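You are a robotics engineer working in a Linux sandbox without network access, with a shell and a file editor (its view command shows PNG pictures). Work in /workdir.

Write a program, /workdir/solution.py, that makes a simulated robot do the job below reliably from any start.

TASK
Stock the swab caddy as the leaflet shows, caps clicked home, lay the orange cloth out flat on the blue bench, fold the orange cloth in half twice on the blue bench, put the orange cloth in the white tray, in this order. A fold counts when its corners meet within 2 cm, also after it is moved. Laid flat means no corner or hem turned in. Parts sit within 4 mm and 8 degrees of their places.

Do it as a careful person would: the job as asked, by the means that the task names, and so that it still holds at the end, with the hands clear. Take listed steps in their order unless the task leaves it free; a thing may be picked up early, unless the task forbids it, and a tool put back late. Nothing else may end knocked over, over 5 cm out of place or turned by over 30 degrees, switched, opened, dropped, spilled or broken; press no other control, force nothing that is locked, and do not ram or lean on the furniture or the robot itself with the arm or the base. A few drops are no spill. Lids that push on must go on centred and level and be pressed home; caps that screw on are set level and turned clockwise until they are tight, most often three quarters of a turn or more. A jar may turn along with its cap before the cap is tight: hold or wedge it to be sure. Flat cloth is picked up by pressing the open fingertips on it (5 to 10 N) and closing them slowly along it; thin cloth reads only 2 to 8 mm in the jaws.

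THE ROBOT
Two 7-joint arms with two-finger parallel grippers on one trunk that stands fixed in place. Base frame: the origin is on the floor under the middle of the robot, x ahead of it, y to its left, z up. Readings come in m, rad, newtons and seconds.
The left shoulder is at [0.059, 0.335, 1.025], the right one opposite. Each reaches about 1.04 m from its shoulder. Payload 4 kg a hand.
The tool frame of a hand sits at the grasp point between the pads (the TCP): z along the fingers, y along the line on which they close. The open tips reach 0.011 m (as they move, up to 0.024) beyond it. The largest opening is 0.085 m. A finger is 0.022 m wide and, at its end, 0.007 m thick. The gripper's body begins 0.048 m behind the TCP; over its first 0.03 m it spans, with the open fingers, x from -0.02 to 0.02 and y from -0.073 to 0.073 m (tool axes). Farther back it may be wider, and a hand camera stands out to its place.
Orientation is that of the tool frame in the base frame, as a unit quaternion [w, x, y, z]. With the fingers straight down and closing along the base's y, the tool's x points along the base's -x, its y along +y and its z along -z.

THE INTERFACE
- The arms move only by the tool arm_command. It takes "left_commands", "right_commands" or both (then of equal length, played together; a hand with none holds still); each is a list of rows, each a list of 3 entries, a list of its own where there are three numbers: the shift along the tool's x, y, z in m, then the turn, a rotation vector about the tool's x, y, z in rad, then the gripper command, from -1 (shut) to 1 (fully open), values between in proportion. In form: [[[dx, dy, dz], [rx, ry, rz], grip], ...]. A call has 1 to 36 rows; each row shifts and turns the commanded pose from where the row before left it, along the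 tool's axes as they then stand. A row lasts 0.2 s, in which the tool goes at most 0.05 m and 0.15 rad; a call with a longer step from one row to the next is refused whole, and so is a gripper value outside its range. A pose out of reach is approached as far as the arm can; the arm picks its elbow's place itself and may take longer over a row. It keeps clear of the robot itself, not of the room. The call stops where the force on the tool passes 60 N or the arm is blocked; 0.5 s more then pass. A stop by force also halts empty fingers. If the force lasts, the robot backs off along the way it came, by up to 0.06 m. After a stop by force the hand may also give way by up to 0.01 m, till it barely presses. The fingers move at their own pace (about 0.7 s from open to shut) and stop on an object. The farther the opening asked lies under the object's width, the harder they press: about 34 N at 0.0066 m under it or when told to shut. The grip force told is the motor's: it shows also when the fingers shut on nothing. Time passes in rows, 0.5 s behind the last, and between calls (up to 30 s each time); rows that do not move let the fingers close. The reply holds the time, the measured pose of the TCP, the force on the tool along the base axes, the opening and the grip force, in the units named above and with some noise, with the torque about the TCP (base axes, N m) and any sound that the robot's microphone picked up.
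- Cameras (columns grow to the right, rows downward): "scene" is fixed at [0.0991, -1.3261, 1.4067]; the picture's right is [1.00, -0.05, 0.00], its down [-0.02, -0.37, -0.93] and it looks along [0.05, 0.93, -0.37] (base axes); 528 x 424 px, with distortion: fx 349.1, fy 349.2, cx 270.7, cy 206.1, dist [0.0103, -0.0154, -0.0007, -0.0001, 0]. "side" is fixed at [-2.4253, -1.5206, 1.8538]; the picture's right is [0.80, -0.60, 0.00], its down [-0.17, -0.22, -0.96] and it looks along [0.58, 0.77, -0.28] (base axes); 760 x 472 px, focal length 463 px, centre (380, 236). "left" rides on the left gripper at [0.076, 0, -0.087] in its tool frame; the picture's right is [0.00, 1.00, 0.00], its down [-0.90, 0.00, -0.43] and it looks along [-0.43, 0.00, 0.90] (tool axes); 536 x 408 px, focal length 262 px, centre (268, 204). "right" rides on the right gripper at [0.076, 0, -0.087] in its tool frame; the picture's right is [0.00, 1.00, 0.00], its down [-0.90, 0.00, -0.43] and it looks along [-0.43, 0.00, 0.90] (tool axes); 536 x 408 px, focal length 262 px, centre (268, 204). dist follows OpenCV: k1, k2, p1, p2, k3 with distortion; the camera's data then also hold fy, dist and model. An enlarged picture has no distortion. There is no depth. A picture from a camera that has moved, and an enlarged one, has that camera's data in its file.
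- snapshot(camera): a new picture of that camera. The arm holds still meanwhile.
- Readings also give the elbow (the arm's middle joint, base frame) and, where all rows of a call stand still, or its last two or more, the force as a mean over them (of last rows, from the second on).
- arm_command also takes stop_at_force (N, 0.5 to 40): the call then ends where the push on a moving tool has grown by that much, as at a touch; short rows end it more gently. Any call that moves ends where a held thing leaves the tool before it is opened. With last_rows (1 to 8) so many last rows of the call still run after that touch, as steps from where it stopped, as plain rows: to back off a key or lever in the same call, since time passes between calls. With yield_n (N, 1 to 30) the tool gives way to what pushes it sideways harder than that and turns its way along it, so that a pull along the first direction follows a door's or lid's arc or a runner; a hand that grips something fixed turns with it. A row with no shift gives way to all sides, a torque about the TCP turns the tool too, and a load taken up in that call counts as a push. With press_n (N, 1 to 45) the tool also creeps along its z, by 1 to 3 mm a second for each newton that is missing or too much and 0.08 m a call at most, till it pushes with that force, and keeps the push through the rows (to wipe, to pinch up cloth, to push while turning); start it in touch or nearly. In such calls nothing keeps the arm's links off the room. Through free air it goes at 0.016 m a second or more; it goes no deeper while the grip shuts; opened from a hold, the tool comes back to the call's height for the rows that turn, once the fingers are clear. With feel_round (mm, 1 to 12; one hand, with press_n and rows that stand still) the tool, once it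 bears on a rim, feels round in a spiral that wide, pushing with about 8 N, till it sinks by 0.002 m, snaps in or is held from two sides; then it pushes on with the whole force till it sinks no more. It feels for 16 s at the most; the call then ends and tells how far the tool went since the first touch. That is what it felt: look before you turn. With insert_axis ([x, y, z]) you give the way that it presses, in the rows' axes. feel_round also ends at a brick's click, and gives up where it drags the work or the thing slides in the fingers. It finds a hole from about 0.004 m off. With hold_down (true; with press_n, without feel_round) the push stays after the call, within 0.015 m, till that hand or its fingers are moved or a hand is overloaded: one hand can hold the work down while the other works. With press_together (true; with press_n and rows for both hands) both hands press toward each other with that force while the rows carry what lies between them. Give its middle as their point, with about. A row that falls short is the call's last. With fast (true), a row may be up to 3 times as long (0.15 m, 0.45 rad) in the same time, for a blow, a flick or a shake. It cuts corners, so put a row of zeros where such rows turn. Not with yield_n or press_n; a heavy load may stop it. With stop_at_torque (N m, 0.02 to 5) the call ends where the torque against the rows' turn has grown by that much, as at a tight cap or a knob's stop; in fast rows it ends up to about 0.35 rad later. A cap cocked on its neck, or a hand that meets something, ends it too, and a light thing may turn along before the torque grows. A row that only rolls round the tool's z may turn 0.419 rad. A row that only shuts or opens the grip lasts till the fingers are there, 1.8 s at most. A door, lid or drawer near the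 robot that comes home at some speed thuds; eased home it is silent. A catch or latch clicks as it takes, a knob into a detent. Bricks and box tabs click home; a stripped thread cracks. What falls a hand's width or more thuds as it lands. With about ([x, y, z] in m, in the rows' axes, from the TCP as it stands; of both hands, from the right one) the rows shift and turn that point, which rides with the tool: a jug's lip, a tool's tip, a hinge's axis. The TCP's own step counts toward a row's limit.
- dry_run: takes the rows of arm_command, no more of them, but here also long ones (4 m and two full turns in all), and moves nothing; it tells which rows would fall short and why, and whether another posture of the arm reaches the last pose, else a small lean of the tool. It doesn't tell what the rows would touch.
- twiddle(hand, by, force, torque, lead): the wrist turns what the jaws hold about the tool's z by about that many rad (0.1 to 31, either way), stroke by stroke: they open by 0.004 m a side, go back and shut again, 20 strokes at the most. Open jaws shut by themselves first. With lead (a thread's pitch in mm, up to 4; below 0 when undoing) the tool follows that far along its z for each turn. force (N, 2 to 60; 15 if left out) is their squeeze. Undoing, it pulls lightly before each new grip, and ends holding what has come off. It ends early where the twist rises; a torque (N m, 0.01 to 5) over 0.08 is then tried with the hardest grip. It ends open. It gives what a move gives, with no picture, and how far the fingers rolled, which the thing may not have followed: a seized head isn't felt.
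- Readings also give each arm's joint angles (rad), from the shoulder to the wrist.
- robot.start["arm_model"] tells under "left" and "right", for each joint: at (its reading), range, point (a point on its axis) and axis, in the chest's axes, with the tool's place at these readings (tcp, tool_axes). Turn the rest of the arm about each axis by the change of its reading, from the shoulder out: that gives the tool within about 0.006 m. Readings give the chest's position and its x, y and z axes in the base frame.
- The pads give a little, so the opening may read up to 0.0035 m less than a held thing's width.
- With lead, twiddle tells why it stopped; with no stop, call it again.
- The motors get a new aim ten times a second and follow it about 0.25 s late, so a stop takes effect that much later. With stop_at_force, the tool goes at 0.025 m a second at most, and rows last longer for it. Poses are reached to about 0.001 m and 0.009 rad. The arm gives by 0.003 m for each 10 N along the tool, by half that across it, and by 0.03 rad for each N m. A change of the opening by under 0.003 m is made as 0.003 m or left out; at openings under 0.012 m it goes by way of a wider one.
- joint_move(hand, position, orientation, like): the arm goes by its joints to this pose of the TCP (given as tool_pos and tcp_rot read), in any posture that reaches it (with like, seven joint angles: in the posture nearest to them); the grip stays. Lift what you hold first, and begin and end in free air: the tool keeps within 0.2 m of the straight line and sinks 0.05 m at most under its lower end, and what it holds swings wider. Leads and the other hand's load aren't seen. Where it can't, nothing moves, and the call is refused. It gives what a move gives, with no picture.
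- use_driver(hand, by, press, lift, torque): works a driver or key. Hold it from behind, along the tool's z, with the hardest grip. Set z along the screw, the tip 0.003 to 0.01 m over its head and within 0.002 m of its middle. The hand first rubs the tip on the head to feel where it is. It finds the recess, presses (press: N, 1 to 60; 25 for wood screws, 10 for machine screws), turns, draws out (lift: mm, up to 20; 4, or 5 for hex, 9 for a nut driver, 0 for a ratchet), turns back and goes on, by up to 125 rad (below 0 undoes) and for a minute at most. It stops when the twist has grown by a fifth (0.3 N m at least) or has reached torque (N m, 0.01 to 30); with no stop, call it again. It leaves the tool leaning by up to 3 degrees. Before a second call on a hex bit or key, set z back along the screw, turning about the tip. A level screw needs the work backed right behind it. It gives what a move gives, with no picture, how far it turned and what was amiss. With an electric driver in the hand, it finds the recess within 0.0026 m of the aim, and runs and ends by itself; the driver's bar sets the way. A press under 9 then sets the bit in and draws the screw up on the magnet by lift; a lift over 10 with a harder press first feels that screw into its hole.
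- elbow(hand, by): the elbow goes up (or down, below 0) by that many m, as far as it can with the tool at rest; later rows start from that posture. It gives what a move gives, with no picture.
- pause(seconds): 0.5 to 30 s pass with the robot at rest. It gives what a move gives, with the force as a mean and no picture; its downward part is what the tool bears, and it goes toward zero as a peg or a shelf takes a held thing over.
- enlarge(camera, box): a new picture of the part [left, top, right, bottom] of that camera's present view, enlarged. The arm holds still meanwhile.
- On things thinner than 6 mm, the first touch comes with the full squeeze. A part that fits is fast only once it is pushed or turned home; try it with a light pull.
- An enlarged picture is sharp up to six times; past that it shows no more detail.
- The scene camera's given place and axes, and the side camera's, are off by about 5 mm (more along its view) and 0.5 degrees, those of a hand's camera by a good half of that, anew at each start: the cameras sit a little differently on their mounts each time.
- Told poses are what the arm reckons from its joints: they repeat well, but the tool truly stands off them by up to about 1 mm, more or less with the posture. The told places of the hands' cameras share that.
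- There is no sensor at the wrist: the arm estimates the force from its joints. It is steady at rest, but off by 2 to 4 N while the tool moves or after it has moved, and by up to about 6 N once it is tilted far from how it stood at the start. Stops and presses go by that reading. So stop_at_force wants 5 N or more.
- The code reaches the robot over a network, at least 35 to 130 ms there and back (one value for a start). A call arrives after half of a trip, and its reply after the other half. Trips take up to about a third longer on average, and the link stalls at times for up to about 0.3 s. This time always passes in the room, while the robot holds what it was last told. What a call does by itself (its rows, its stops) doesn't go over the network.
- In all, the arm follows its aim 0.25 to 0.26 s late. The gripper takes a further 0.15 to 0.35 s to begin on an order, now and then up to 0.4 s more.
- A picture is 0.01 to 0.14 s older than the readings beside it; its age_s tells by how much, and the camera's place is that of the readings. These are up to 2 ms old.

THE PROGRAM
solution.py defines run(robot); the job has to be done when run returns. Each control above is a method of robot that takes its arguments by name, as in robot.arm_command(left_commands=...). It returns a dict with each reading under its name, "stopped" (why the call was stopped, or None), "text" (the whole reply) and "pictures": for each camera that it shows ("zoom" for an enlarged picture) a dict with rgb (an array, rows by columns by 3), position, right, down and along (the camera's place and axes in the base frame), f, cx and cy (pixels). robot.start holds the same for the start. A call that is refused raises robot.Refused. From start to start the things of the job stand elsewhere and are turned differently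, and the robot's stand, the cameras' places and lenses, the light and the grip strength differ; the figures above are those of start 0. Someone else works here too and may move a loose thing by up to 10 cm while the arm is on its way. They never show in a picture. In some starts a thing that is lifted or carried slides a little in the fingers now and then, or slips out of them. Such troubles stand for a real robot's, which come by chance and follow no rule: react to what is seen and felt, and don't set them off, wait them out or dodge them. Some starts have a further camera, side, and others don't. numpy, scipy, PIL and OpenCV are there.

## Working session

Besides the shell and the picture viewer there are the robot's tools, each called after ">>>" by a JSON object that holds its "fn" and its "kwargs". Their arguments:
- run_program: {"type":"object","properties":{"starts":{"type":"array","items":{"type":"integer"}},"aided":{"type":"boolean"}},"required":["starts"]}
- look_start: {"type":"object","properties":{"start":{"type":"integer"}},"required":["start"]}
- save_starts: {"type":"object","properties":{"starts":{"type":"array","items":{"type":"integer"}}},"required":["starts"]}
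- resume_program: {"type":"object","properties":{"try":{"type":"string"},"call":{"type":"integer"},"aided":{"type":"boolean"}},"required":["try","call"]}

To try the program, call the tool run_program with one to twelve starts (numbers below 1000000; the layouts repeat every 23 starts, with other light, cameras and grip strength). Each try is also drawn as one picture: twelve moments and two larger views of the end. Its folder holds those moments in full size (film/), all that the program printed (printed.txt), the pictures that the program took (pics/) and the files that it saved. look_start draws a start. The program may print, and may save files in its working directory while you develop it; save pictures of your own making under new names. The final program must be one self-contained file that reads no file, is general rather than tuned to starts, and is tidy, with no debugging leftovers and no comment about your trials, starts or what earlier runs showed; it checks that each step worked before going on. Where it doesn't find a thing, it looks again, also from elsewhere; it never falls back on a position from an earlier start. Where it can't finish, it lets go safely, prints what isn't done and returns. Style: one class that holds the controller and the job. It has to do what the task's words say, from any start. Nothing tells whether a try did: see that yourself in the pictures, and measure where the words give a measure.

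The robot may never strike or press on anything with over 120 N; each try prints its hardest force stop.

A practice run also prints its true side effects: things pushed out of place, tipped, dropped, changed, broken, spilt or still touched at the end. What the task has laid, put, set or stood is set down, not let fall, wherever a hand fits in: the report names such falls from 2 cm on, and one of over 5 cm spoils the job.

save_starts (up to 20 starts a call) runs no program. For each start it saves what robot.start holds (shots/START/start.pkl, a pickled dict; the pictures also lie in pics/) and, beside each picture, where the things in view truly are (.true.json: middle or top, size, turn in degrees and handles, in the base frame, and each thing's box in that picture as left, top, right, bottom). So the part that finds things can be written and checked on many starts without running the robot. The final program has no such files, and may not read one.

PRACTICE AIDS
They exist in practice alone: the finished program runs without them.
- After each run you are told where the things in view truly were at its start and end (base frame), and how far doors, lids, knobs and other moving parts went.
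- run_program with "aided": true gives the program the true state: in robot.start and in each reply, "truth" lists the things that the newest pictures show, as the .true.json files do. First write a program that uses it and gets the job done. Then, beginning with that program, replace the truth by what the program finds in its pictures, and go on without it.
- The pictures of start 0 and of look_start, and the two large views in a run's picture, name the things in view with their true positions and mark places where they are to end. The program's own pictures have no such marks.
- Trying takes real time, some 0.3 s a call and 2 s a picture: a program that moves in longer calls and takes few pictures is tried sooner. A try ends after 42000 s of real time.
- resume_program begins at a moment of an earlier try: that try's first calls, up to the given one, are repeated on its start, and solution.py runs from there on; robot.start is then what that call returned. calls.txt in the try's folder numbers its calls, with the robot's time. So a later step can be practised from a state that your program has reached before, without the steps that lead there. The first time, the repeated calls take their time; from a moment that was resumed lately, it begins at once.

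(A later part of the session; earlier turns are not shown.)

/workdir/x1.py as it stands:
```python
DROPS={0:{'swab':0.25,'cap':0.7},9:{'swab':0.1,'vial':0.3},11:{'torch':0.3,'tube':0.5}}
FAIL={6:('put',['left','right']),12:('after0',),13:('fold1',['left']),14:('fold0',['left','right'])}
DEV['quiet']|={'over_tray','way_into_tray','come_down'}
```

```bash
cd /workdir && cat src/5_stock.py
```

```text
    # ------------------------------------------------------------ finding the caddy and its parts

    def find_caddy(self, hand):
        """Finds the caddy, feels its height and calibrates the hand's camera on its edges."""
        for y in (0.3, 0.05, 0.55):
            self.move(hand, ([0.6, y * SIDE[hand], 1.04], attitude(0, 20)))
            view = self.look(hand)
            self.caddy = rough_caddy(view, np.arange(0.66, 0.9, 0.015))
            if self.caddy is not None:
                break
        else:
            raise Unfinished("the caddy was not found")
        pictures = [view.picture] + self.circle_caddy(hand, 22)
        self.caddy, self.mount[hand], _ = fit_caddy(pictures, self.caddy, self.mount[hand], True, True)
        angles = attitude(self.caddy[3], 20)
        edge = rotation_of(angles).apply([-0.011, 0, fingertip_depth(0)])
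        spot = from_caddy(self.caddy, [-0.018, 0.028]) - edge
        self.opening[hand] = 0.0
        self.travel(hand, spot + 0.03 * UP, angles, self.caddy[2] + 0.15)
        if self.feel(hand, spot - 0.025 * UP, angles):
            raise Unfinished("the caddy was not felt where it was seen")
        self.caddy[2] = self.pose(hand)[0][2] + edge[2]
        self.caddy, self.mount[hand], _ = fit_caddy(pictures, self.caddy, self.mount[hand], True)
        self.bench = self.caddy[2] - CADDY_HEIGHT - BOARD_THICKNESS
        self.shift(hand, 0.03 * UP)

    def circle_caddy(self, hand, lean):
        """Three pictures of the caddy, between which the hand turns its camera round."""
        toward = bearing(self.caddy[:3] - shoulder(hand))
        pictures = []
        for spin in (80, 0, -80):
            angles = attitude(toward + SIDE[hand] * spin, lean, toward)
            self.move(hand, (viewpoint(self.caddy[:3], angles, 0.27, 120), angles))
            pictures.append(self.look(hand, self.caddy[:3], 0.12).picture)
        return pictures

    def calibrate(self, hand):
        """Calibrates a further hand's camera on the caddy."""
        _, mount, share = fit_caddy(self.circle_caddy(hand, 36), self.caddy, self.mount[hand], True)
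        if share > 0.3:
            self.mount[hand] = mount
        self.park(hand, flipped=False)

    def track_caddy(self, view, hand):
        """Corrects the caddy's pose from a picture, and with it what stands on its board; False if it is unclear."""
        caddy, _, share = fit_caddy([view.picture], self.caddy, self.mount[hand])
        if share < 0.3:
            rough = rough_caddy(view, [self.caddy[2]])
            if rough is not None:
                caddy, _, share = fit_caddy([view.picture], rough, self.mount[hand])
        if share < 0.3:
            return False
        for thing in self.loose:
            thing.foot = at_height(from_caddy(caddy, to_caddy(self.caddy, thing.foot)), thing.foot[2])
        self.caddy = caddy
        return True

    def seat(self, kind, hole):
        """Where a part's foot is once it is home."""
        return from_caddy(self.caddy, HOLES[hole]) + (PARTS[kind].seat - HOLE_DEPTH) * UP

    def survey(self, hand, aside):
        """Looks from three sides for the parts that are not in the caddy yet, and for room on the bench."""
        middle = from_caddy(self.caddy, BOARD_MIDDLE) + [-0.025, aside, 0]
        self.opening[hand] = FULL_OPENING
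        views = []
        for tilt in (0, 25, -25):
            angles = np.array([0.0, 16.0, tilt])
            self.travel(hand, viewpoint(middle, angles, 0.38, 135), angles, self.bench + 0.2)
            views.append(self.look(hand, middle, 0.19))
        if not aside:
            self.track_caddy(views[0], hand)
            self.grey = board_grey(views[0], self.caddy)
            beside = on_ground(self.caddy, from_caddy(self.caddy, grid(np.arange(-0.22, -0.05, 0.02), SPARE_ROWS)))
            around = beside[:, None] + at_height(0.06 * heading(np.arange(0, 360, 15)), 0.0)
            self.spare = beside[np.any([shows_bench(view, around) for view in views], 0).mean(1) > 0.95]
        spots = on_ground(self.caddy, middle[:2] + grid(np.arange(-0.18, 0.22, 0.003), np.arange(-0.26, 0.26, 0.003)))
        for view in views:
            self.tell_colours(view)
            for image in view.maps.values():
                image *= above_fingers(view, 0.28)
            for kind, hole in self.stocked:
                blank_out(view, kind, self.seat(kind, hole), UP)
        self.loose = []
        for kind in PARTS:
            for _ in range(sum(step[0] == kind and step not in self.stocked for step in LEAFLET)):
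                trials = [find_part(views, kind, spots, lying) for lying in (False, True)]
                thing = max(trials, key=lambda trial: trial.score - 0.1 * trial.lying)
                if thing.score - 0.1 * thing.lying > 0.35:
                    self.loose.append(thing)
                    for view in views:
                        blank_out(view, kind, thing.foot, thing.axis)
        self.holders = self.holders or [(to_caddy(self.caddy, thing.foot), PARTS[thing.kind].holder)
                                        for thing in self.loose if PARTS[thing.kind].holder and not thing.lying]

    def tell_colours(self, view):
        """Gives a picture its colour maps, allowing for its exposure."""
        ground = view.rgb[..., 1][above_fingers(view) & ~yellow_mask(view.rgb)]
        exposure = np.clip(np.median(ground) / self.grey[1], 0.75, 1.1) if len(ground) else 1.0
        view.maps = colour_maps(view, self.grey * exposure)

    def locate(self, hand, kind):
        """A loose part of this kind: the one last seen, else one found on the board or beside it."""
        for aside in (None, 0.0, -0.25, 0.2):
            if aside is not None:
                self.survey(hand, aside)
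            things = [thing for thing in self.loose if thing.kind == kind]
            for thing in sorted(things, key=lambda thing: -thing.lying - thing.foot[1]):
                if not thing.lying or self.inspect(hand, thing):
                    return thing
        raise Unfinished(f"the {kind} was not found")

    def inspect(self, hand, thing):
        """Looks at a lying part from straight above; False if it is not there."""
        middle, angles = thing.foot + PARTS[thing.kind].length / 2 * thing.axis, attitude(0, 15)
        self.opening[hand] = FULL_OPENING
        self.travel(hand, *within_reach(hand, viewpoint(middle, angles, 0.26, 150), angles), self.bench + 0.16)
        if not self.sight(hand, thing, 180):
            return False
        if thing.kind == "cap":
            self.tell_ends(hand, thing)
        return True

    def tell_ends(self, hand, thing):
        """Points a lying cap's axis at its closed end, which is evenly lit where the hollow one is not."""
        half = PARTS[thing.kind].length / 2
        middle, away = thing.foot + half * thing.axis, thing.axis * np.sign(thing.axis[0] or 1.0)
        end, angles = middle - half * away, attitude(bearing(away), 30)
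        self.travel(hand, *within_reach(hand, viewpoint(end, angles, 0.28, 60), angles), self.bench + 0.16)
        closed = shades(self.look(hand, end, 0.03), end, UP, np.cross(UP, away)).std() < 0.04
        thing.axis = -away if closed else away
        thing.foot = middle - half * thing.axis

    def sight(self, hand, thing, spread=15):
        """Corrects a part's pose from close by; False if it is no longer there."""
        part = PARTS[thing.kind]
        if thing.lying:
            middle = thing.foot + sum(part.bands[0][:2]) / 2 * thing.axis
            view = self.look(hand, middle, length(middle - thing.foot) + 0.03)
            self.tell_colours(view)
            spots = on_ground(self.caddy, middle[:2] + grid(*[np.arange(-0.014, 0.0141, 0.002)] * 2))
            bearings = bearing(thing.axis) + np.array([-spread, spread + 1])
            if thing.kind == "cap":
                bearings = bearing(grain_of(view, middle + 0.012 * UP, thing.axis)) + np.array([0, 1])
            found = find_part([view], thing.kind, spots, True, bearings)
            if found.score > 0.55:
                thing.foot, thing.axis = found.foot, found.axis
            return found.score > 0.45
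        view = self.look(hand, thing.foot + part.length * UP, part.width / 2 + 0.016)
        foot = find_rim(view, thing.kind, thing.foot, 0.008)
        thing.foot = thing.foot if foot is None else foot
        return foot is not None

    def is_home(self, hand, kind, hole):
        """Whether the part is seen in its place in the caddy."""
        seat, angles = self.seat(kind, hole), attitude(0, 20)
        top = seat + PARTS[kind].length * UP
        self.travel(hand, viewpoint(top, angles, 0.19, 120), angles, self.bench + 0.18)
        view = self.look(hand, top - 0.015 * UP, 0.04)
        self.tell_colours(view)
        spots = seat + at_height(grid([-0.002, 0.002], [-0.002, 0.002]), 0.0)
        return (find_part([view], kind, spots, False).score > 0.38
                and (not PARTS[kind].rims or find_rim(view, kind, seat, 0.005) is not None))

    # ------------------------------------------------------------ stocking the caddy

    def obstacles(self, *but):
        """What stands on the bench, as upright cylinders: rows of x, y, radius and top."""
        ground = self.caddy[2] - CADDY_HEIGHT
        rows = [np.r_[from_caddy(self.caddy, [0, y])[:2], 0.04, self.caddy[2]] for y in np.linspace(-0.07, 0.07, 9)]
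        standing = [(kind, self.seat(kind, hole)) for kind, hole in self.stocked]
        for thing in self.loose:
            part = PARTS[thing.kind]
            if any(thing is other for other in but):
                continue
            if thing.lying:
                rows += [np.r_[(thing.foot + t * thing.axis)[:2], part.width / 2, thing.foot[2] + part.width / 2]
                         for t in np.linspace(0, part.length, 8)]
            else:
                standing.append((thing.kind, thing.foot))
        rows += [np.r_[foot[:2], PARTS[kind].width / 2, foot[2] + PARTS[kind].length] for kind, foot in standing]
        rows += [np.r_[from_caddy(self.caddy, spot)[:2], 0.012, ground + top] for spot, top in self.holders]
        if self.tray is not None:
            rim = grid(*[np.linspace(-1, 1, 15)] * 2)
            rim = from_caddy(self.tray, rim[np.abs(rim).max(1) == 1] * TRAY_HALF)
            rows += [np.r_[x, y, 0.003, z] for x, y, z in rim]
        return np.array(rows)

    def hold_position(self, thing, foot, axis, angles):
        """The TCP position for holding a part that has this foot and axis."""
        part = PARTS[thing.kind]
        beyond = min(0.012, part.width / 2 - 0.0035) if thing.lying else 0.012
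        return foot + part.grasp * axis - rotation_of(angles).apply(UP) * (fingertip_depth(part.width) - beyond)

    def room(self, hand, thing, foot, axis, angles, opening, obstacles):
        """How good a hold is, in mm: its clearance as far as that matters, less what it lacks in reach."""
        position = self.hold_position(thing, foot, axis, angles)
        others = obstacles[(length(obstacles[:, :2] - foot[:2]) > 0.006) | (obstacles[:, 2] > 0.03)]
        free = clearance(rotation_of(angles).apply(hand_points(opening)) + position, others)
        beyond = max(overreach(hand, position + rise * UP, angles) for rise in (0.0, 0.03 if thing.lying else 0.12))
        return 1000 * (min(free, 0.004) - 0.004 - 2 * max(beyond, 0.0))

    def plan_transfer(self, hand, thing, seat, obstacles):
        """The hand's attitudes for taking and for seating a part, or None if no hold is free and within reach."""
        width = PARTS[thing.kind].width
        spins = self.caddy[3] + np.arange(-90, 91, 10)
        if thing.lying:
            takes = [(lean, spin_along(thing.axis), lean - 90) for lean in (80, 70, 60)]
        else:
            takes = [(lean, spin, lean) for lean in (20, 25, 30) for spin in spins]
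        puts = {(lean, spin): self.room(hand, thing, seat, UP, attitude(spin, lean), width + 0.007, obstacles)
                for lean in {take[0] for take in takes}
                for spin in (self.caddy[3:] if thing.kind == "brush" else spins)}
        best_value, best = -np.inf, None
        for lean, spin, slant in takes:
            take = self.room(hand, thing, thing.foot, thing.axis, attitude(spin, slant), width + 0.012, obstacles)
            for (put_lean, put_spin), put in puts.items():
                value = take + put - abs(slant) / 3 - abs(put_spin) / 30 - abs(put_spin - spin) / 4 * (not thing.lying)
                if put_lean == lean and min(take, put) > -5 and value > best_value:
                    best_value, best = value, (attitude(spin, slant), attitude(put_spin, lean))
        return best

    def take(self, hand, thing, angles):
        """Comes down on a part in stages, looking again at each, and grips it; False if that failed."""
        part = PARTS[thing.kind]

        def hold(rise=0.0):
            turn = angle_between(heading(angles[0]), thing.axis) if thing.lying else 0.0
            aligned = attitude(angles[0] + turn, angles[1:] @ heading(angles[0]))
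            return self.hold_position(thing, thing.foot, thing.axis, aligned) + rise * UP, aligned

        self.opening[hand] = part.width + 0.012
        over = self.bench + 0.16
        self.travel(hand, *within_reach(hand, *hold(over - hold()[0][2])), over)
        if not thing.lying and not self.sight(hand, thing):
            return False
        for rise in (0.03 + (part.length - part.grasp) * (not thing.lying), 0.0):
            if hold(rise)[0][2] > over - 0.02:
                continue
            self.move(hand, (at_height(hold()[0], self.pose(hand)[0][2]), self.pose(hand)[1]))
            if not self.come_down(hand, *hold(rise)):
                self.set_opening([hand], part.width + 0.005)
                if not self.come_down(hand, *hold(rise)):
                    return False
            if (rise or not thing.lying) and not self.sight(hand, thing):
                return False
        if not thing.lying:
            self.move(hand, hold())
        self.set_opening([hand], 0.0)
        self.held = self.in_tool(hand, thing.foot, thing.axis)
        return self.holds(hand, thing.kind)

    def come_down(self, hand, position, angles):
        """Lowers the hand gently to a pose; False if something keeps it well above."""
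        self.feel(hand, position, angles)
        return self.pose(hand)[0][2] < position[2] + 0.006

    def holds(self, hand, kind):
        return -0.007 < self.state[hand + "_opening"] - PARTS[kind].width < 0.003

    def in_tool(self, hand, foot, axis):
        """A part's foot and axis in the tool frame."""
        position, angles = self.pose(hand)
        return rotation_of(angles).inv().apply([foot - position, axis])

    def carry(self, hand, thing, foot, angles):
        """Carries the held part's foot to a place, no higher than its way needs; False if it was lost."""
        here, now = self.pose(hand)
        position = foot - rotation_of(angles).apply(self.held[0])
        obstacles = np.r_[self.obstacles(thing), [[*here[:2], 1.0, self.bench]]]
        points = np.r_[hand_points(PARTS[thing.kind].width), body_points(thing.kind, *self.held)]
        for over in np.arange(max(here[2] + 0.02, position[2]), here[2] + 0.3, 0.005):
            way = [within_reach(hand, at_height(end, over), turn) for end, turn in ((here, now), (position, angles))]
            if all(clearance(rotation_of(pose[3:]).apply(points) + pose[:3], obstacles) > 0.008
                   for pose in np.linspace(np.concatenate(way[0]), np.concatenate(way[1]), 16)):
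                break
        self.move(hand, (here + 0.012 * UP, now), *way, (position, angles), step=0.025)
        return self.holds(hand, thing.kind)

    def set_down(self, hand, thing, angles):
        """Sets the part that was taken in this attitude down in a spare place and lets go."""
        foot, angles = self.spare_place(hand, thing, angles)
        if self.carry(hand, thing, foot + (PARTS[thing.kind].holder * (not thing.lying) + 0.01) * UP, angles):
            self.feel(hand, foot - rotation_of(angles).apply(self.held[0]) - 0.015 * UP, angles)
        self.let_go(hand, thing.kind)

    def let_go(self, hand, kind):
        """Opens just enough to free the part and withdraws."""
        self.set_opening([hand], max(PARTS[kind].width + 0.007, self.opening[hand]))
        position, angles = self.pose(hand)
        position = position + 0.02 * UP - 0.03 * rotation_of(angles).apply(UP) * (length(angles[1:]) > 45)
        self.move(hand, (position, angles), within_reach(hand, at_height(position, self.bench + 0.18), angles))

    def best_hold(self, hand, thing, obstacles):
        """The most room that a hold of the part has where it is, and the hand's attitude for that hold."""
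        if thing.lying:
            holds = [attitude(spin_along(thing.axis), lean) for lean in (0, -10, 10, -20, 20, -30, 30, -40, 40)]
        else:
            holds = [attitude(spin, lean) for lean in (20, 35) for spin in sorted(range(-90, 91, 15), key=abs)]
        opening = PARTS[thing.kind].width + 0.012
        return max(((self.room(hand, thing, thing.foot, thing.axis, angles, opening, obstacles), angles)
                    for angles in holds), key=lambda hold: hold[0])

    def spare_place(self, hand, thing, angles):
        """A foot and an attitude with which a part, taken in this attitude, can be set down on the bare bench.

        A lying part is turned so that it can be stood up from there; a swab cannot stand there and goes back."""
        part, obstacles = PARTS[thing.kind], self.obstacles(thing)
        slant = angles[1:] @ heading(angles[0])
        for spot in sorted(self.spare, key=lambda spot: length(spot - thing.foot)):
            if clearance(spot[None], obstacles) < 0.075 or (thing.kind == "swab" and not thing.lying):
                continue
            for spin in (-180, 0, -90, 90) if thing.lying else (0,):
                axis = at_height(heading(spin), 0.0) if thing.lying else UP
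                foot = spot + thing.lying * (part.width / 2 * UP - part.grasp * axis)
                if all(self.room(hand, thing, foot, axis, attitude(spin, lean), part.width + 0.012, obstacles) > -2
                       for lean in (slant, -30 if thing.lying else 20)):
                    return foot, attitude(spin, slant)
        return thing.foot, angles

    def move_aside(self, hand, thing, angles):
        if self.take(hand, thing, angles):
            self.set_down(hand, thing, angles)
        else:
            self.let_go(hand, thing.kind)

    def draw_clear(self, hand, thing):
        """Presses the shut fingertips on a lying part that is hemmed in, and slides or rolls it into the open."""
        def worth(shift, angles):
            follows = (shift + (shift @ thing.axis) * thing.axis) / 2
            shares = np.linspace(0, 1, 6)
            gaps = [clearance(core + share * follows, obstacles) for share in shares]
            fingers = rotation_of(angles).apply(hand_points(0.0)) + fingertips_at(top, angles)[0]
            free = min(clearance(fingers + share * shift, obstacles) for share in shares)
            moved = SimpleNamespace(kind=thing.kind, foot=thing.foot + follows, axis=thing.axis, lying=True)
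            squeeze = min(min(gaps) - min(gaps[0], part.width / 2), 0.0) + 2 * min(free, 0.0)
            return max(self.best_hold(hand, moved, obstacles)[0], -15) + 1000 * squeeze - 30 * length(shift)

        part, obstacles = PARTS[thing.kind], self.obstacles(thing)
        core = thing.foot + np.outer(np.linspace(0, part.length, 12), thing.axis)
        top = thing.foot + part.grasp * thing.axis + part.width / 2 * UP
        ways = [0.03 * thing.axis, 0.06 * thing.axis, 0.09 * thing.axis, 0.024 * np.cross(UP, thing.axis)]
        spins = (bearing(thing.axis) + np.array([0, 45, 90, 135]) + 90) % 180 - 90
        shift, angles = max(((sign * way, within_reach(hand, top + sign * way + 0.04 * UP, attitude(spin))[1])
                             for way in ways for sign in (1, -1) for spin in spins), key=lambda move: worth(*move))
        self.opening[hand] = 0.0
        self.travel(hand, *fingertips_at(top + 0.04 * UP, angles), self.bench + 0.16)
        if not self.feel(hand, *fingertips_at(top - 0.008 * UP, angles)) and self.fingertips(hand)[2] < top[2] + 0.007:
            self.play({hand: [self.row(hand)] * 5}, press_n=5)
            self.shift(hand, shift, step=0.005, press_n=5)
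        self.shift(hand, 0.015 * UP, step=0.005)
        self.move(hand, within_reach(hand, at_height(self.pose(hand)[0], self.bench + 0.18), angles))

    def make_room(self, hand, thing):
        """Moves a part that cannot be stocked from where it is or, if it is hemmed in, what is most in the way."""
        room = self.best_hold(hand, thing, self.obstacles(thing))[0]
        gains = [(self.best_hold(hand, thing, self.obstacles(thing, other))[0] - room, other) for other in self.loose
                 if other.lying or other.kind != "swab"]
        for other in [thing] + [other for gain, other in sorted(gains, key=lambda pair: -pair[0]) if gain > 1]:
            room, angles = self.best_hold(hand, other, self.obstacles(other))
            if room > -4:
                return self.move_aside(hand, other, angles)
        if thing.lying:
            self.draw_clear(hand, thing)

    def aim(self, hand, thing, hole, angles, as_gripped):
        """From beside its hole, the pose that seats the held part: as it was gripped, or as the camera shows it now."""
        part, held = PARTS[thing.kind], self.held
        if not thing.lying:
            self.track_caddy(self.look(hand), hand)
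        seat = self.seat(thing.kind, hole)
        if not thing.lying and part.host:
            view = self.look(hand, seat + (part.mouth - part.seat) * UP, 0.03)
            host = find_rim(view, part.host, self.seat(part.host, hole), 0.004)
            seat = seat if host is None else at_height(host, seat[2])
        if not thing.lying and not as_gripped:
            position, now = self.pose(hand)
            top = position + rotation_of(now).apply(held[0] + part.length * held[1])
            view = self.look(hand, top - (part.length - part.rims[0][0]) * UP, part.width / 2 + 0.016)
            seen = find_held(view, thing.kind, top - part.length * UP, at_height(heading(now[0]), 0.0))
            held = self.in_tool(hand, *seen)
        upright = Rotation.from_rotvec(np.cross(rotation_of(angles).apply(held[1]), UP)) * rotation_of(angles)
        return seat - upright.apply(held[0]), attitude_of(upright)

    def insert(self, hand, thing, hole, angles):
        """Lowers the held part into its place, trying beside it where it catches; False if it did not get home."""
        part = PARTS[thing.kind]
        depth = part.mouth - part.seat
        beside = (depth + 0.012) * UP - at_height(0.018 * heading(angles[0]), 0.0)
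        for count, nudge in enumerate(NUDGES[:3] if thing.lying else NUDGES):
            if not self.carry(hand, thing, self.seat(thing.kind, hole) + beside, angles):
                return False
            home, upright = self.aim(hand, thing, hole, angles, as_gripped=count == 1)
            home[:2] += nudge
            for _ in range(2):
                self.move(hand, (home + (depth + 0.012) * UP, upright))
            for force in (TOUCH_FORCE, 11):
                if self.pose(hand)[0][2] > home[2] + 0.003:
                    self.feel(hand, home - 0.025 * UP, upright, force)
            if thing.lying and self.pose(hand)[0][2] > home[2] + depth / 2:
                self.play({hand: [self.row(hand)] * 3}, press_n=8, feel_round=5,
                          insert_axis=rotation_of(upright).inv().apply(-UP).tolist())
            if self.pose(hand)[0][2] < home[2] + depth / 2 and (not part.host or thing.lying or self.press_home(hand)):
                return True
            self.move(hand, (at_height(self.pose(hand)[0], home[2] + depth + 0.012), upright), step=0.015)
        return False

    def press_home(self, hand):
        """Pushes the held cap straight down, giving way sideways, till it clicks; False if it did not."""
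        to_tool = rotation_of(self.pose(hand)[1]).inv()
        pushed = np.zeros(3)
        while not self.clicked and pushed[2] > -0.05 and self.state[hand + "_force"][2] < 48:
            push = at_height(np.clip(0.0005 * np.array(self.state[hand + "_force"][:2]), -0.003, 0.003), -0.007)
            if not self.play({hand: [self.row(hand, to_tool.apply(push)), self.row(hand), self.row(hand)]}):
                return self.clicked
            pushed += push
        self.play({hand: [self.row(hand, to_tool.apply(-pushed / 4))] * 4})
        return self.clicked

    def transfer(self, hand, thing, hole):
        """Takes a part to its place, or aside if it does not go in; False if it could not be taken."""
        plan = self.plan_transfer(hand, thing, self.seat(thing.kind, hole), self.obstacles(thing))
        if plan is None:
            self.make_room(hand, thing)
            return False
        taken = self.take(hand, thing, plan[0])
        self.clicked = False
        if taken and not self.insert(hand, thing, hole, plan[1]) and self.holds(hand, thing.kind):
            self.set_down(hand, thing, plan[0])
        else:
            self.let_go(hand, thing.kind)
        return taken

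    def stock_part(self, hand, kind, hole):
        """One attempt at one step of the leaflet; True if the part is then seen in its place and a cap has clicked."""
        thing = self.locate(hand, kind)
        done = self.transfer(hand, thing, hole) and self.is_home(hand, kind, hole)
        for _ in range(3):
            if done and PARTS[kind].host and not self.clicked:
                thing.foot, thing.axis, thing.lying = self.seat(kind, hole) + 0.004 * UP, UP, False
                self.transfer(hand, thing, hole)
                done = self.is_home(hand, kind, hole)
        if done and PARTS[kind].host and not self.clicked:
            raise Unfinished(f"the {kind} did not click home")
        self.loose = [other for other in self.loose if done and other is not thing]
        return done

    def stock_caddy(self):
        hand = "left"
        for each in HANDS:
            self.get_ready(each)
        self.find_caddy(hand)
        self.park(hand, flipped=False)
        self.calibrate("right")
        for kind, hole in LEAFLET:
            if not any(self.stock_part(hand, kind, hole) for _ in range(12)):
                raise Unfinished(f"the {kind} is not home in the caddy")
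            self.stocked.append((kind, hole))
        self.steps_done = 1
```

```bash
cd /workdir && sed -i '1s/.*/DROPS={11:{},12:{},13:{},0:{"cap":0.3},1:{"cap":0.6},2:{"tube":0.5},3:{"vial":0.5},4:{"torch":0.5}}/' x1.py && head -2 x1.py && ./build.sh dev "x_cl.py x1.py x_drop.py x_fail.py" && cat cs.sh lg.sh s.sh && cat src/3_cloth.py
```

```text
DROPS={11:{},12:{},13:{},0:{"cap":0.3},1:{"cap":0.6},2:{"tube":0.5},3:{"vial":0.5},4:{"torch":0.5}}
FAIL={6:('put',['left','right']),12:('after0',),13:('fold1',['left']),14:('fold0',['left','right'])}
1891 solution.py
#!/bin/bash
# one line per attempt at a caddy step
for r in "$@"; do echo == $r; grep -E "NOTE dropped|TRUE lying|^ {0,2}> stock_part|^ +< (insert|is_home)|^ +> (move_aside|draw_clear)|^      +< take|Unfinished:|HEARD|STOP" runs/$r/log.txt | grep -v -e stop_at_force -e "lying die" | sed -E 's/ +/ /g; s/\{kind=([a-z]+) foot=\[ ?([0-9.]{5})[0-9]* +([-0-9.]{5}).*lying=(True|False).*/\1 \2 \3 \4/; s/ left//; s/^ (#[0-9]+) .*(HEARD|STOP)/\1 \2/; s/[<>] //; s/TRUE lying //; s/True/T/g; s/False/F/g' | cut -c1-70 | awk '/stock_part/{printf "\n%s:",$2;next} {printf "%s |",$0}'; echo; done
#!/bin/bash
# lg.sh RUN from to : compact log by line numbers
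sed -n "$2,$3p" runs/$1/log.txt | grep -v -E "= fit_caddy|track_caddy|^ +[<>] (come_down|let_go|tell|best_hold|locate|inspect)" | sed -E 's/^ +//; s/  +/ /g; s/\{kind=//g; s/ lying=False//g; s/axis=\[0\. 0\. 1\.\]//g; s/ left//; s/stopped in row ([0-9]+) \(left hand\):/r\1/; s/the force on the tool changed.*/touch/; s/ score=/ s=/g' | cut -c1-${4:-170}
#!/bin/bash
# s.sh RUN [starts...]: one line per look
for d in runs/$1*; do echo "== ${d#runs/}"; grep -hE "SHORT|STOP|TRUE seen|PAIRS|Error|NOTE (Set|area)|^> (lay|fold|smo|put_a|shake|centre)|^  > (open_up|hang|shake)|Unfinished:" $d/log.txt | grep -v "stop_at_force" | sed -E 's/^ +//; s/  +/ /g; s/front.*//; s/TRUE seen //; s/NOTE //; s/<\([0-9]+, 2\)>//; s/hang \[.*/hang/; s/^(#[0-9]+) .*(SHORT|STOP)/\1 \2/; s/\. / /g; s/\.\]/]/g; s/> //; s/area [0-9.]+ sides //; s/lay_flat//' | if [ -z "$FULL" ]; then sed -E 's/^\[\[.*\]\] open/[[/'; else cat; fi | cut -c1-100 | awk '{ if ($0 ~ /^\[\[/) printf "\n%s", $0; else if (length($0)>1) printf " | %s", $0 }' | sed 's/^\[\[ //'; echo; done

# ---------------------------------------------------------------- the cloth and the tray

CLOTH_SIDE = 0.3
OUTLINE_STEP = 0.002
CORNER_HOLD = 0.04
PINCH_OPENING = 0.048
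FINGER_HALF = 0.011
OVERHANG = 0.017
MARGIN = 0.025
COMB = ((-0.11, 0.1, 5), (0.0, 0.08, 5), (0.12, 0.08, 8))
LAY_IN = np.array([(0.06, 0.2, 45), (0.07, 0.147, 45), (0.027, 0.1, 45), (-0.008, 0.055, 40), (-0.024, 0.02, 35)])
EDGE_LEAN = 55
EDGE_OPENING = 0.05
TRAY_HALF = (0.11, 0.105)
TRAY_HEIGHT = 0.025


def cross(a, b):
    return a[..., 0] * b[..., 1] - a[..., 1] * b[..., 0]


def orange_mask(rgb):
    r, g, b = np.moveaxis(cv2.GaussianBlur(np.float32(rgb), (0, 0), 0.8) + 1, -1, 0)
    return (r > 1.25 * b) & (r > 80) & (g - b > 0.12 * (r - b)) & ((g - b < 0.7 * (r - b)) | (r > 245))


def outline_of(view, mask, z):
    """The outline of the mask's largest patch on this plane, anticlockwise in even steps, or None."""
    contours = cv2.findContours(cv2.morphologyEx(np.uint8(mask), cv2.MORPH_OPEN, np.ones((2, 2))),
                                cv2.RETR_EXTERNAL, cv2.CHAIN_APPROX_NONE)[0]
    contour = max(contours, key=cv2.contourArea, default=[])
    if len(contour) < 60:
        return None
    points = on_plane(view, ndimage.gaussian_filter1d(contour[:, 0] + 0.0, 1.0, axis=0, mode="wrap"), z)[:, :2]
    points = points if area_of(points) > 0 else points[::-1]
    run = np.r_[0.0, np.cumsum(length(np.roll(points, -1, 0) - points))]
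    steps = np.arange(0.0, run[-1], OUTLINE_STEP)
    return np.stack([np.interp(steps, run[:-1], points[:, axis], period=run[-1]) for axis in (0, 1)], -1)


def area_of(outline):
    return cross(outline, np.roll(outline, -1, 0)).sum() / 2


def centre_of(outline):
    ahead = np.roll(outline, -1, 0)
    return cross(outline, ahead) @ (outline + ahead) / (6 * area_of(outline))


def find_corners(outline):
    """The outline's outward corners, each with its index, tip, inward direction and angle."""
    ahead, behind = (unit(np.roll(outline, -steps, 0) - outline) for steps in (10, -10))
    angles = np.degrees(np.arctan2(cross(ahead, behind), (ahead * behind).sum(1))) % 360
    corners = []
    for index in np.flatnonzero((angles == ndimage.minimum_filter1d(angles, 21, mode="wrap")) & (angles < 140)):
        edges = [np.take(outline, index + way * np.arange(4, 28), 0, mode="wrap") for way in (1, -1)]
        ways = [unit(edge[12:].mean(0) - edge[:12].mean(0)) for edge in edges]
        corners.append(SimpleNamespace(index=index, tip=outline[index], inward=unit(ways[0] + ways[1]),
                                       angle=angle_between(*ways) % 360))
    return [corner for corner in corners if corner.angle < 150]


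def find_sides(outline):
    """The outline's long straight sides: their ends, anticlockwise, their inward bearing and how unlike a hem."""
    vertices = cv2.approxPolyDP(np.float32(outline), 0.012, True)[:, 0]
    spans = np.roll(vertices, -1, 0) - vertices
    sides = []
    for index in np.flatnonzero(length(spans) > 0.12):
        along, inward = turned(outline - vertices[index], -bearing(spans[index])).T
        share = along / length(spans[index])
        points = outline[(np.abs(share - 0.5) < 0.42) & (np.abs(inward) < 0.02)]
        axis = np.linalg.svd(points - points.mean(0), full_matrices=False)[2][0]
        way = axis * np.sign(axis @ spans[index])
        run = (outline[(np.abs(share - 0.5) < 0.6) & (np.abs(inward) < 0.025)] - points.mean(0)) @ way
        turns = [abs(angle_between(spans[at - 1], spans[at % len(spans)]) - 90) for at in (index, index + 1)]
        sides.append(SimpleNamespace(
            ends=points.mean(0) + np.outer([run.min(), run.max()], way),
            way=bearing(turned(way, 90)), length=np.ptp(run),
            flaw=abs(np.ptp(run) - CLOTH_SIDE) + 0.001 * np.minimum(turns, 30).sum() + 3 * cross(points, way).std()))
    return sides


def side_facing(sides, way):
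    """The side whose inward bearing is nearest to this one."""
    side = max(sides, key=lambda side: heading(side.way) @ heading(way), default=None)
    if side is None or heading(side.way) @ heading(way) < 0.5:
        raise Setback("the cloth has no straight side there")
    return side


def fit_rectangle(outline):
    """The corners of the least rectangle round an outline, anticlockwise from the near left one."""
    box = np.float64(cv2.boxPoints(cv2.minAreaRect(np.float32(outline))))
    box = box if area_of(box) > 0 else box[::-1]
    return np.roll(box, -np.argmax(box[:, 1] - box[:, 0]), 0)


def shows_bench(view, points):
    r, g, b = np.moveaxis(sample(view, view.rgb, points), -1, 0)
    return (b > 1.1 * r) & (b > g) & (b > 90)


def find_bench_edge(view, bench):
    """The x at which the blue top begins."""
    xs = np.arange(0.35, 0.8, 0.002)
    blue = shows_bench(view, at_height(grid(xs, np.linspace(-0.3, 0.3, 31)), bench)).reshape(len(xs), -1).mean(1)
    return xs[np.argmax(np.cumsum(0.3 - blue))] + 0.002


def fit_corners(outline):
    """Where the lines along the outline's four sides meet, in the order of the corners of its rectangle."""
    box = fit_rectangle(outline)
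    marks = np.linspace(box, np.roll(box, -1, 0), 6)[[1, 4]]
    starts, ends = outline[length(marks[..., None, :] - outline).argmin(-1)]
    ways, before = ends - starts, np.roll(ends - starts, 1, 0)
    return starts + ways * (cross(np.roll(starts, 1, 0) - starts, before) / (cross(ways, before) + 1e-12))[:, None]


def gaps_to(outline, points):
    return length(points[..., None, :] - outline).min(-1)


def curled_corners(outline):
    """Which corners of the open cloth fall short of where its sides meet."""
    return np.flatnonzero(gaps_to(outline, fit_corners(outline)) > 0.0075)


def has_shape(outline, folds, slack=0.0):
    """Whether the outline is that of the cloth halved so many times, with nothing turned in or sticking out."""
    corners = fit_corners(outline)
    border = np.linspace(corners, np.roll(corners, -1, 0), 12)
    halved = np.array([folds > 0, folds > 0, folds > 1, folds > 1])
    misses = np.sort(length(border[-1] - border[0])) - (CLOTH_SIDE - 0.002) / (1 + halved)
    return ((np.abs(misses) < np.where(halved, 0.012, 0.017) + slack / 3).all()
            and gaps_to(outline, border).max() < 0.014 + slack)


def is_packet(outline):
    """Whether the outline is that of the cloth folded twice, also where it does not lie level."""
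    box = fit_rectangle(outline)
    return area_of(outline) > 0.2 * CLOTH_SIDE ** 2 and length(box - np.roll(box, 1, 0)).max() < CLOTH_SIDE / 2 + 0.025


def find_tray(view, bench):
    """The tray's pose (x, y, height of its rim and yaw) where the picture shows it pale on blue, or None."""
    r, _, b = np.moveaxis(np.float32(view.rgb) + 1, -1, 0)
    tint = np.where(above_fingers(view) & ~orange_mask(view.rgb), r / b, np.nan)
    step, z = 0.003, bench + TRAY_HEIGHT
    xs, ys, ticks = np.arange(0.4, 1.1, step), np.arange(-0.7, 0.1, step), step * np.arange(-60, 61)
    plan = sample(view, tint, at_height(grid(xs, ys), z)).reshape(len(xs), -1)
    blue = np.nanpercentile(plan, 30)
    pale = np.float32(np.nan_to_num(2 * ramp((plan - blue) / (1 - blue), 0.35, 0.65) - 1))
    best_score, best = 0.45, None
    for yaw in np.arange(0, 180, 3):
        beyond = (np.abs(turned(grid(ticks, ticks), -yaw)) - TRAY_HALF).max(1).reshape(len(ticks), -1)
        kernel = np.float32(-np.sign(beyond) * (np.abs(beyond) < 0.012))
        scores = cv2.filter2D(pale, -1, kernel / np.abs(kernel).sum(), borderType=cv2.BORDER_CONSTANT)
        row, column = np.unravel_index(scores.argmax(), scores.shape)
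        if scores.max() > best_score:
            best_score, best = scores.max(), np.array([xs[row], ys[column], z, yaw])
    return best
```

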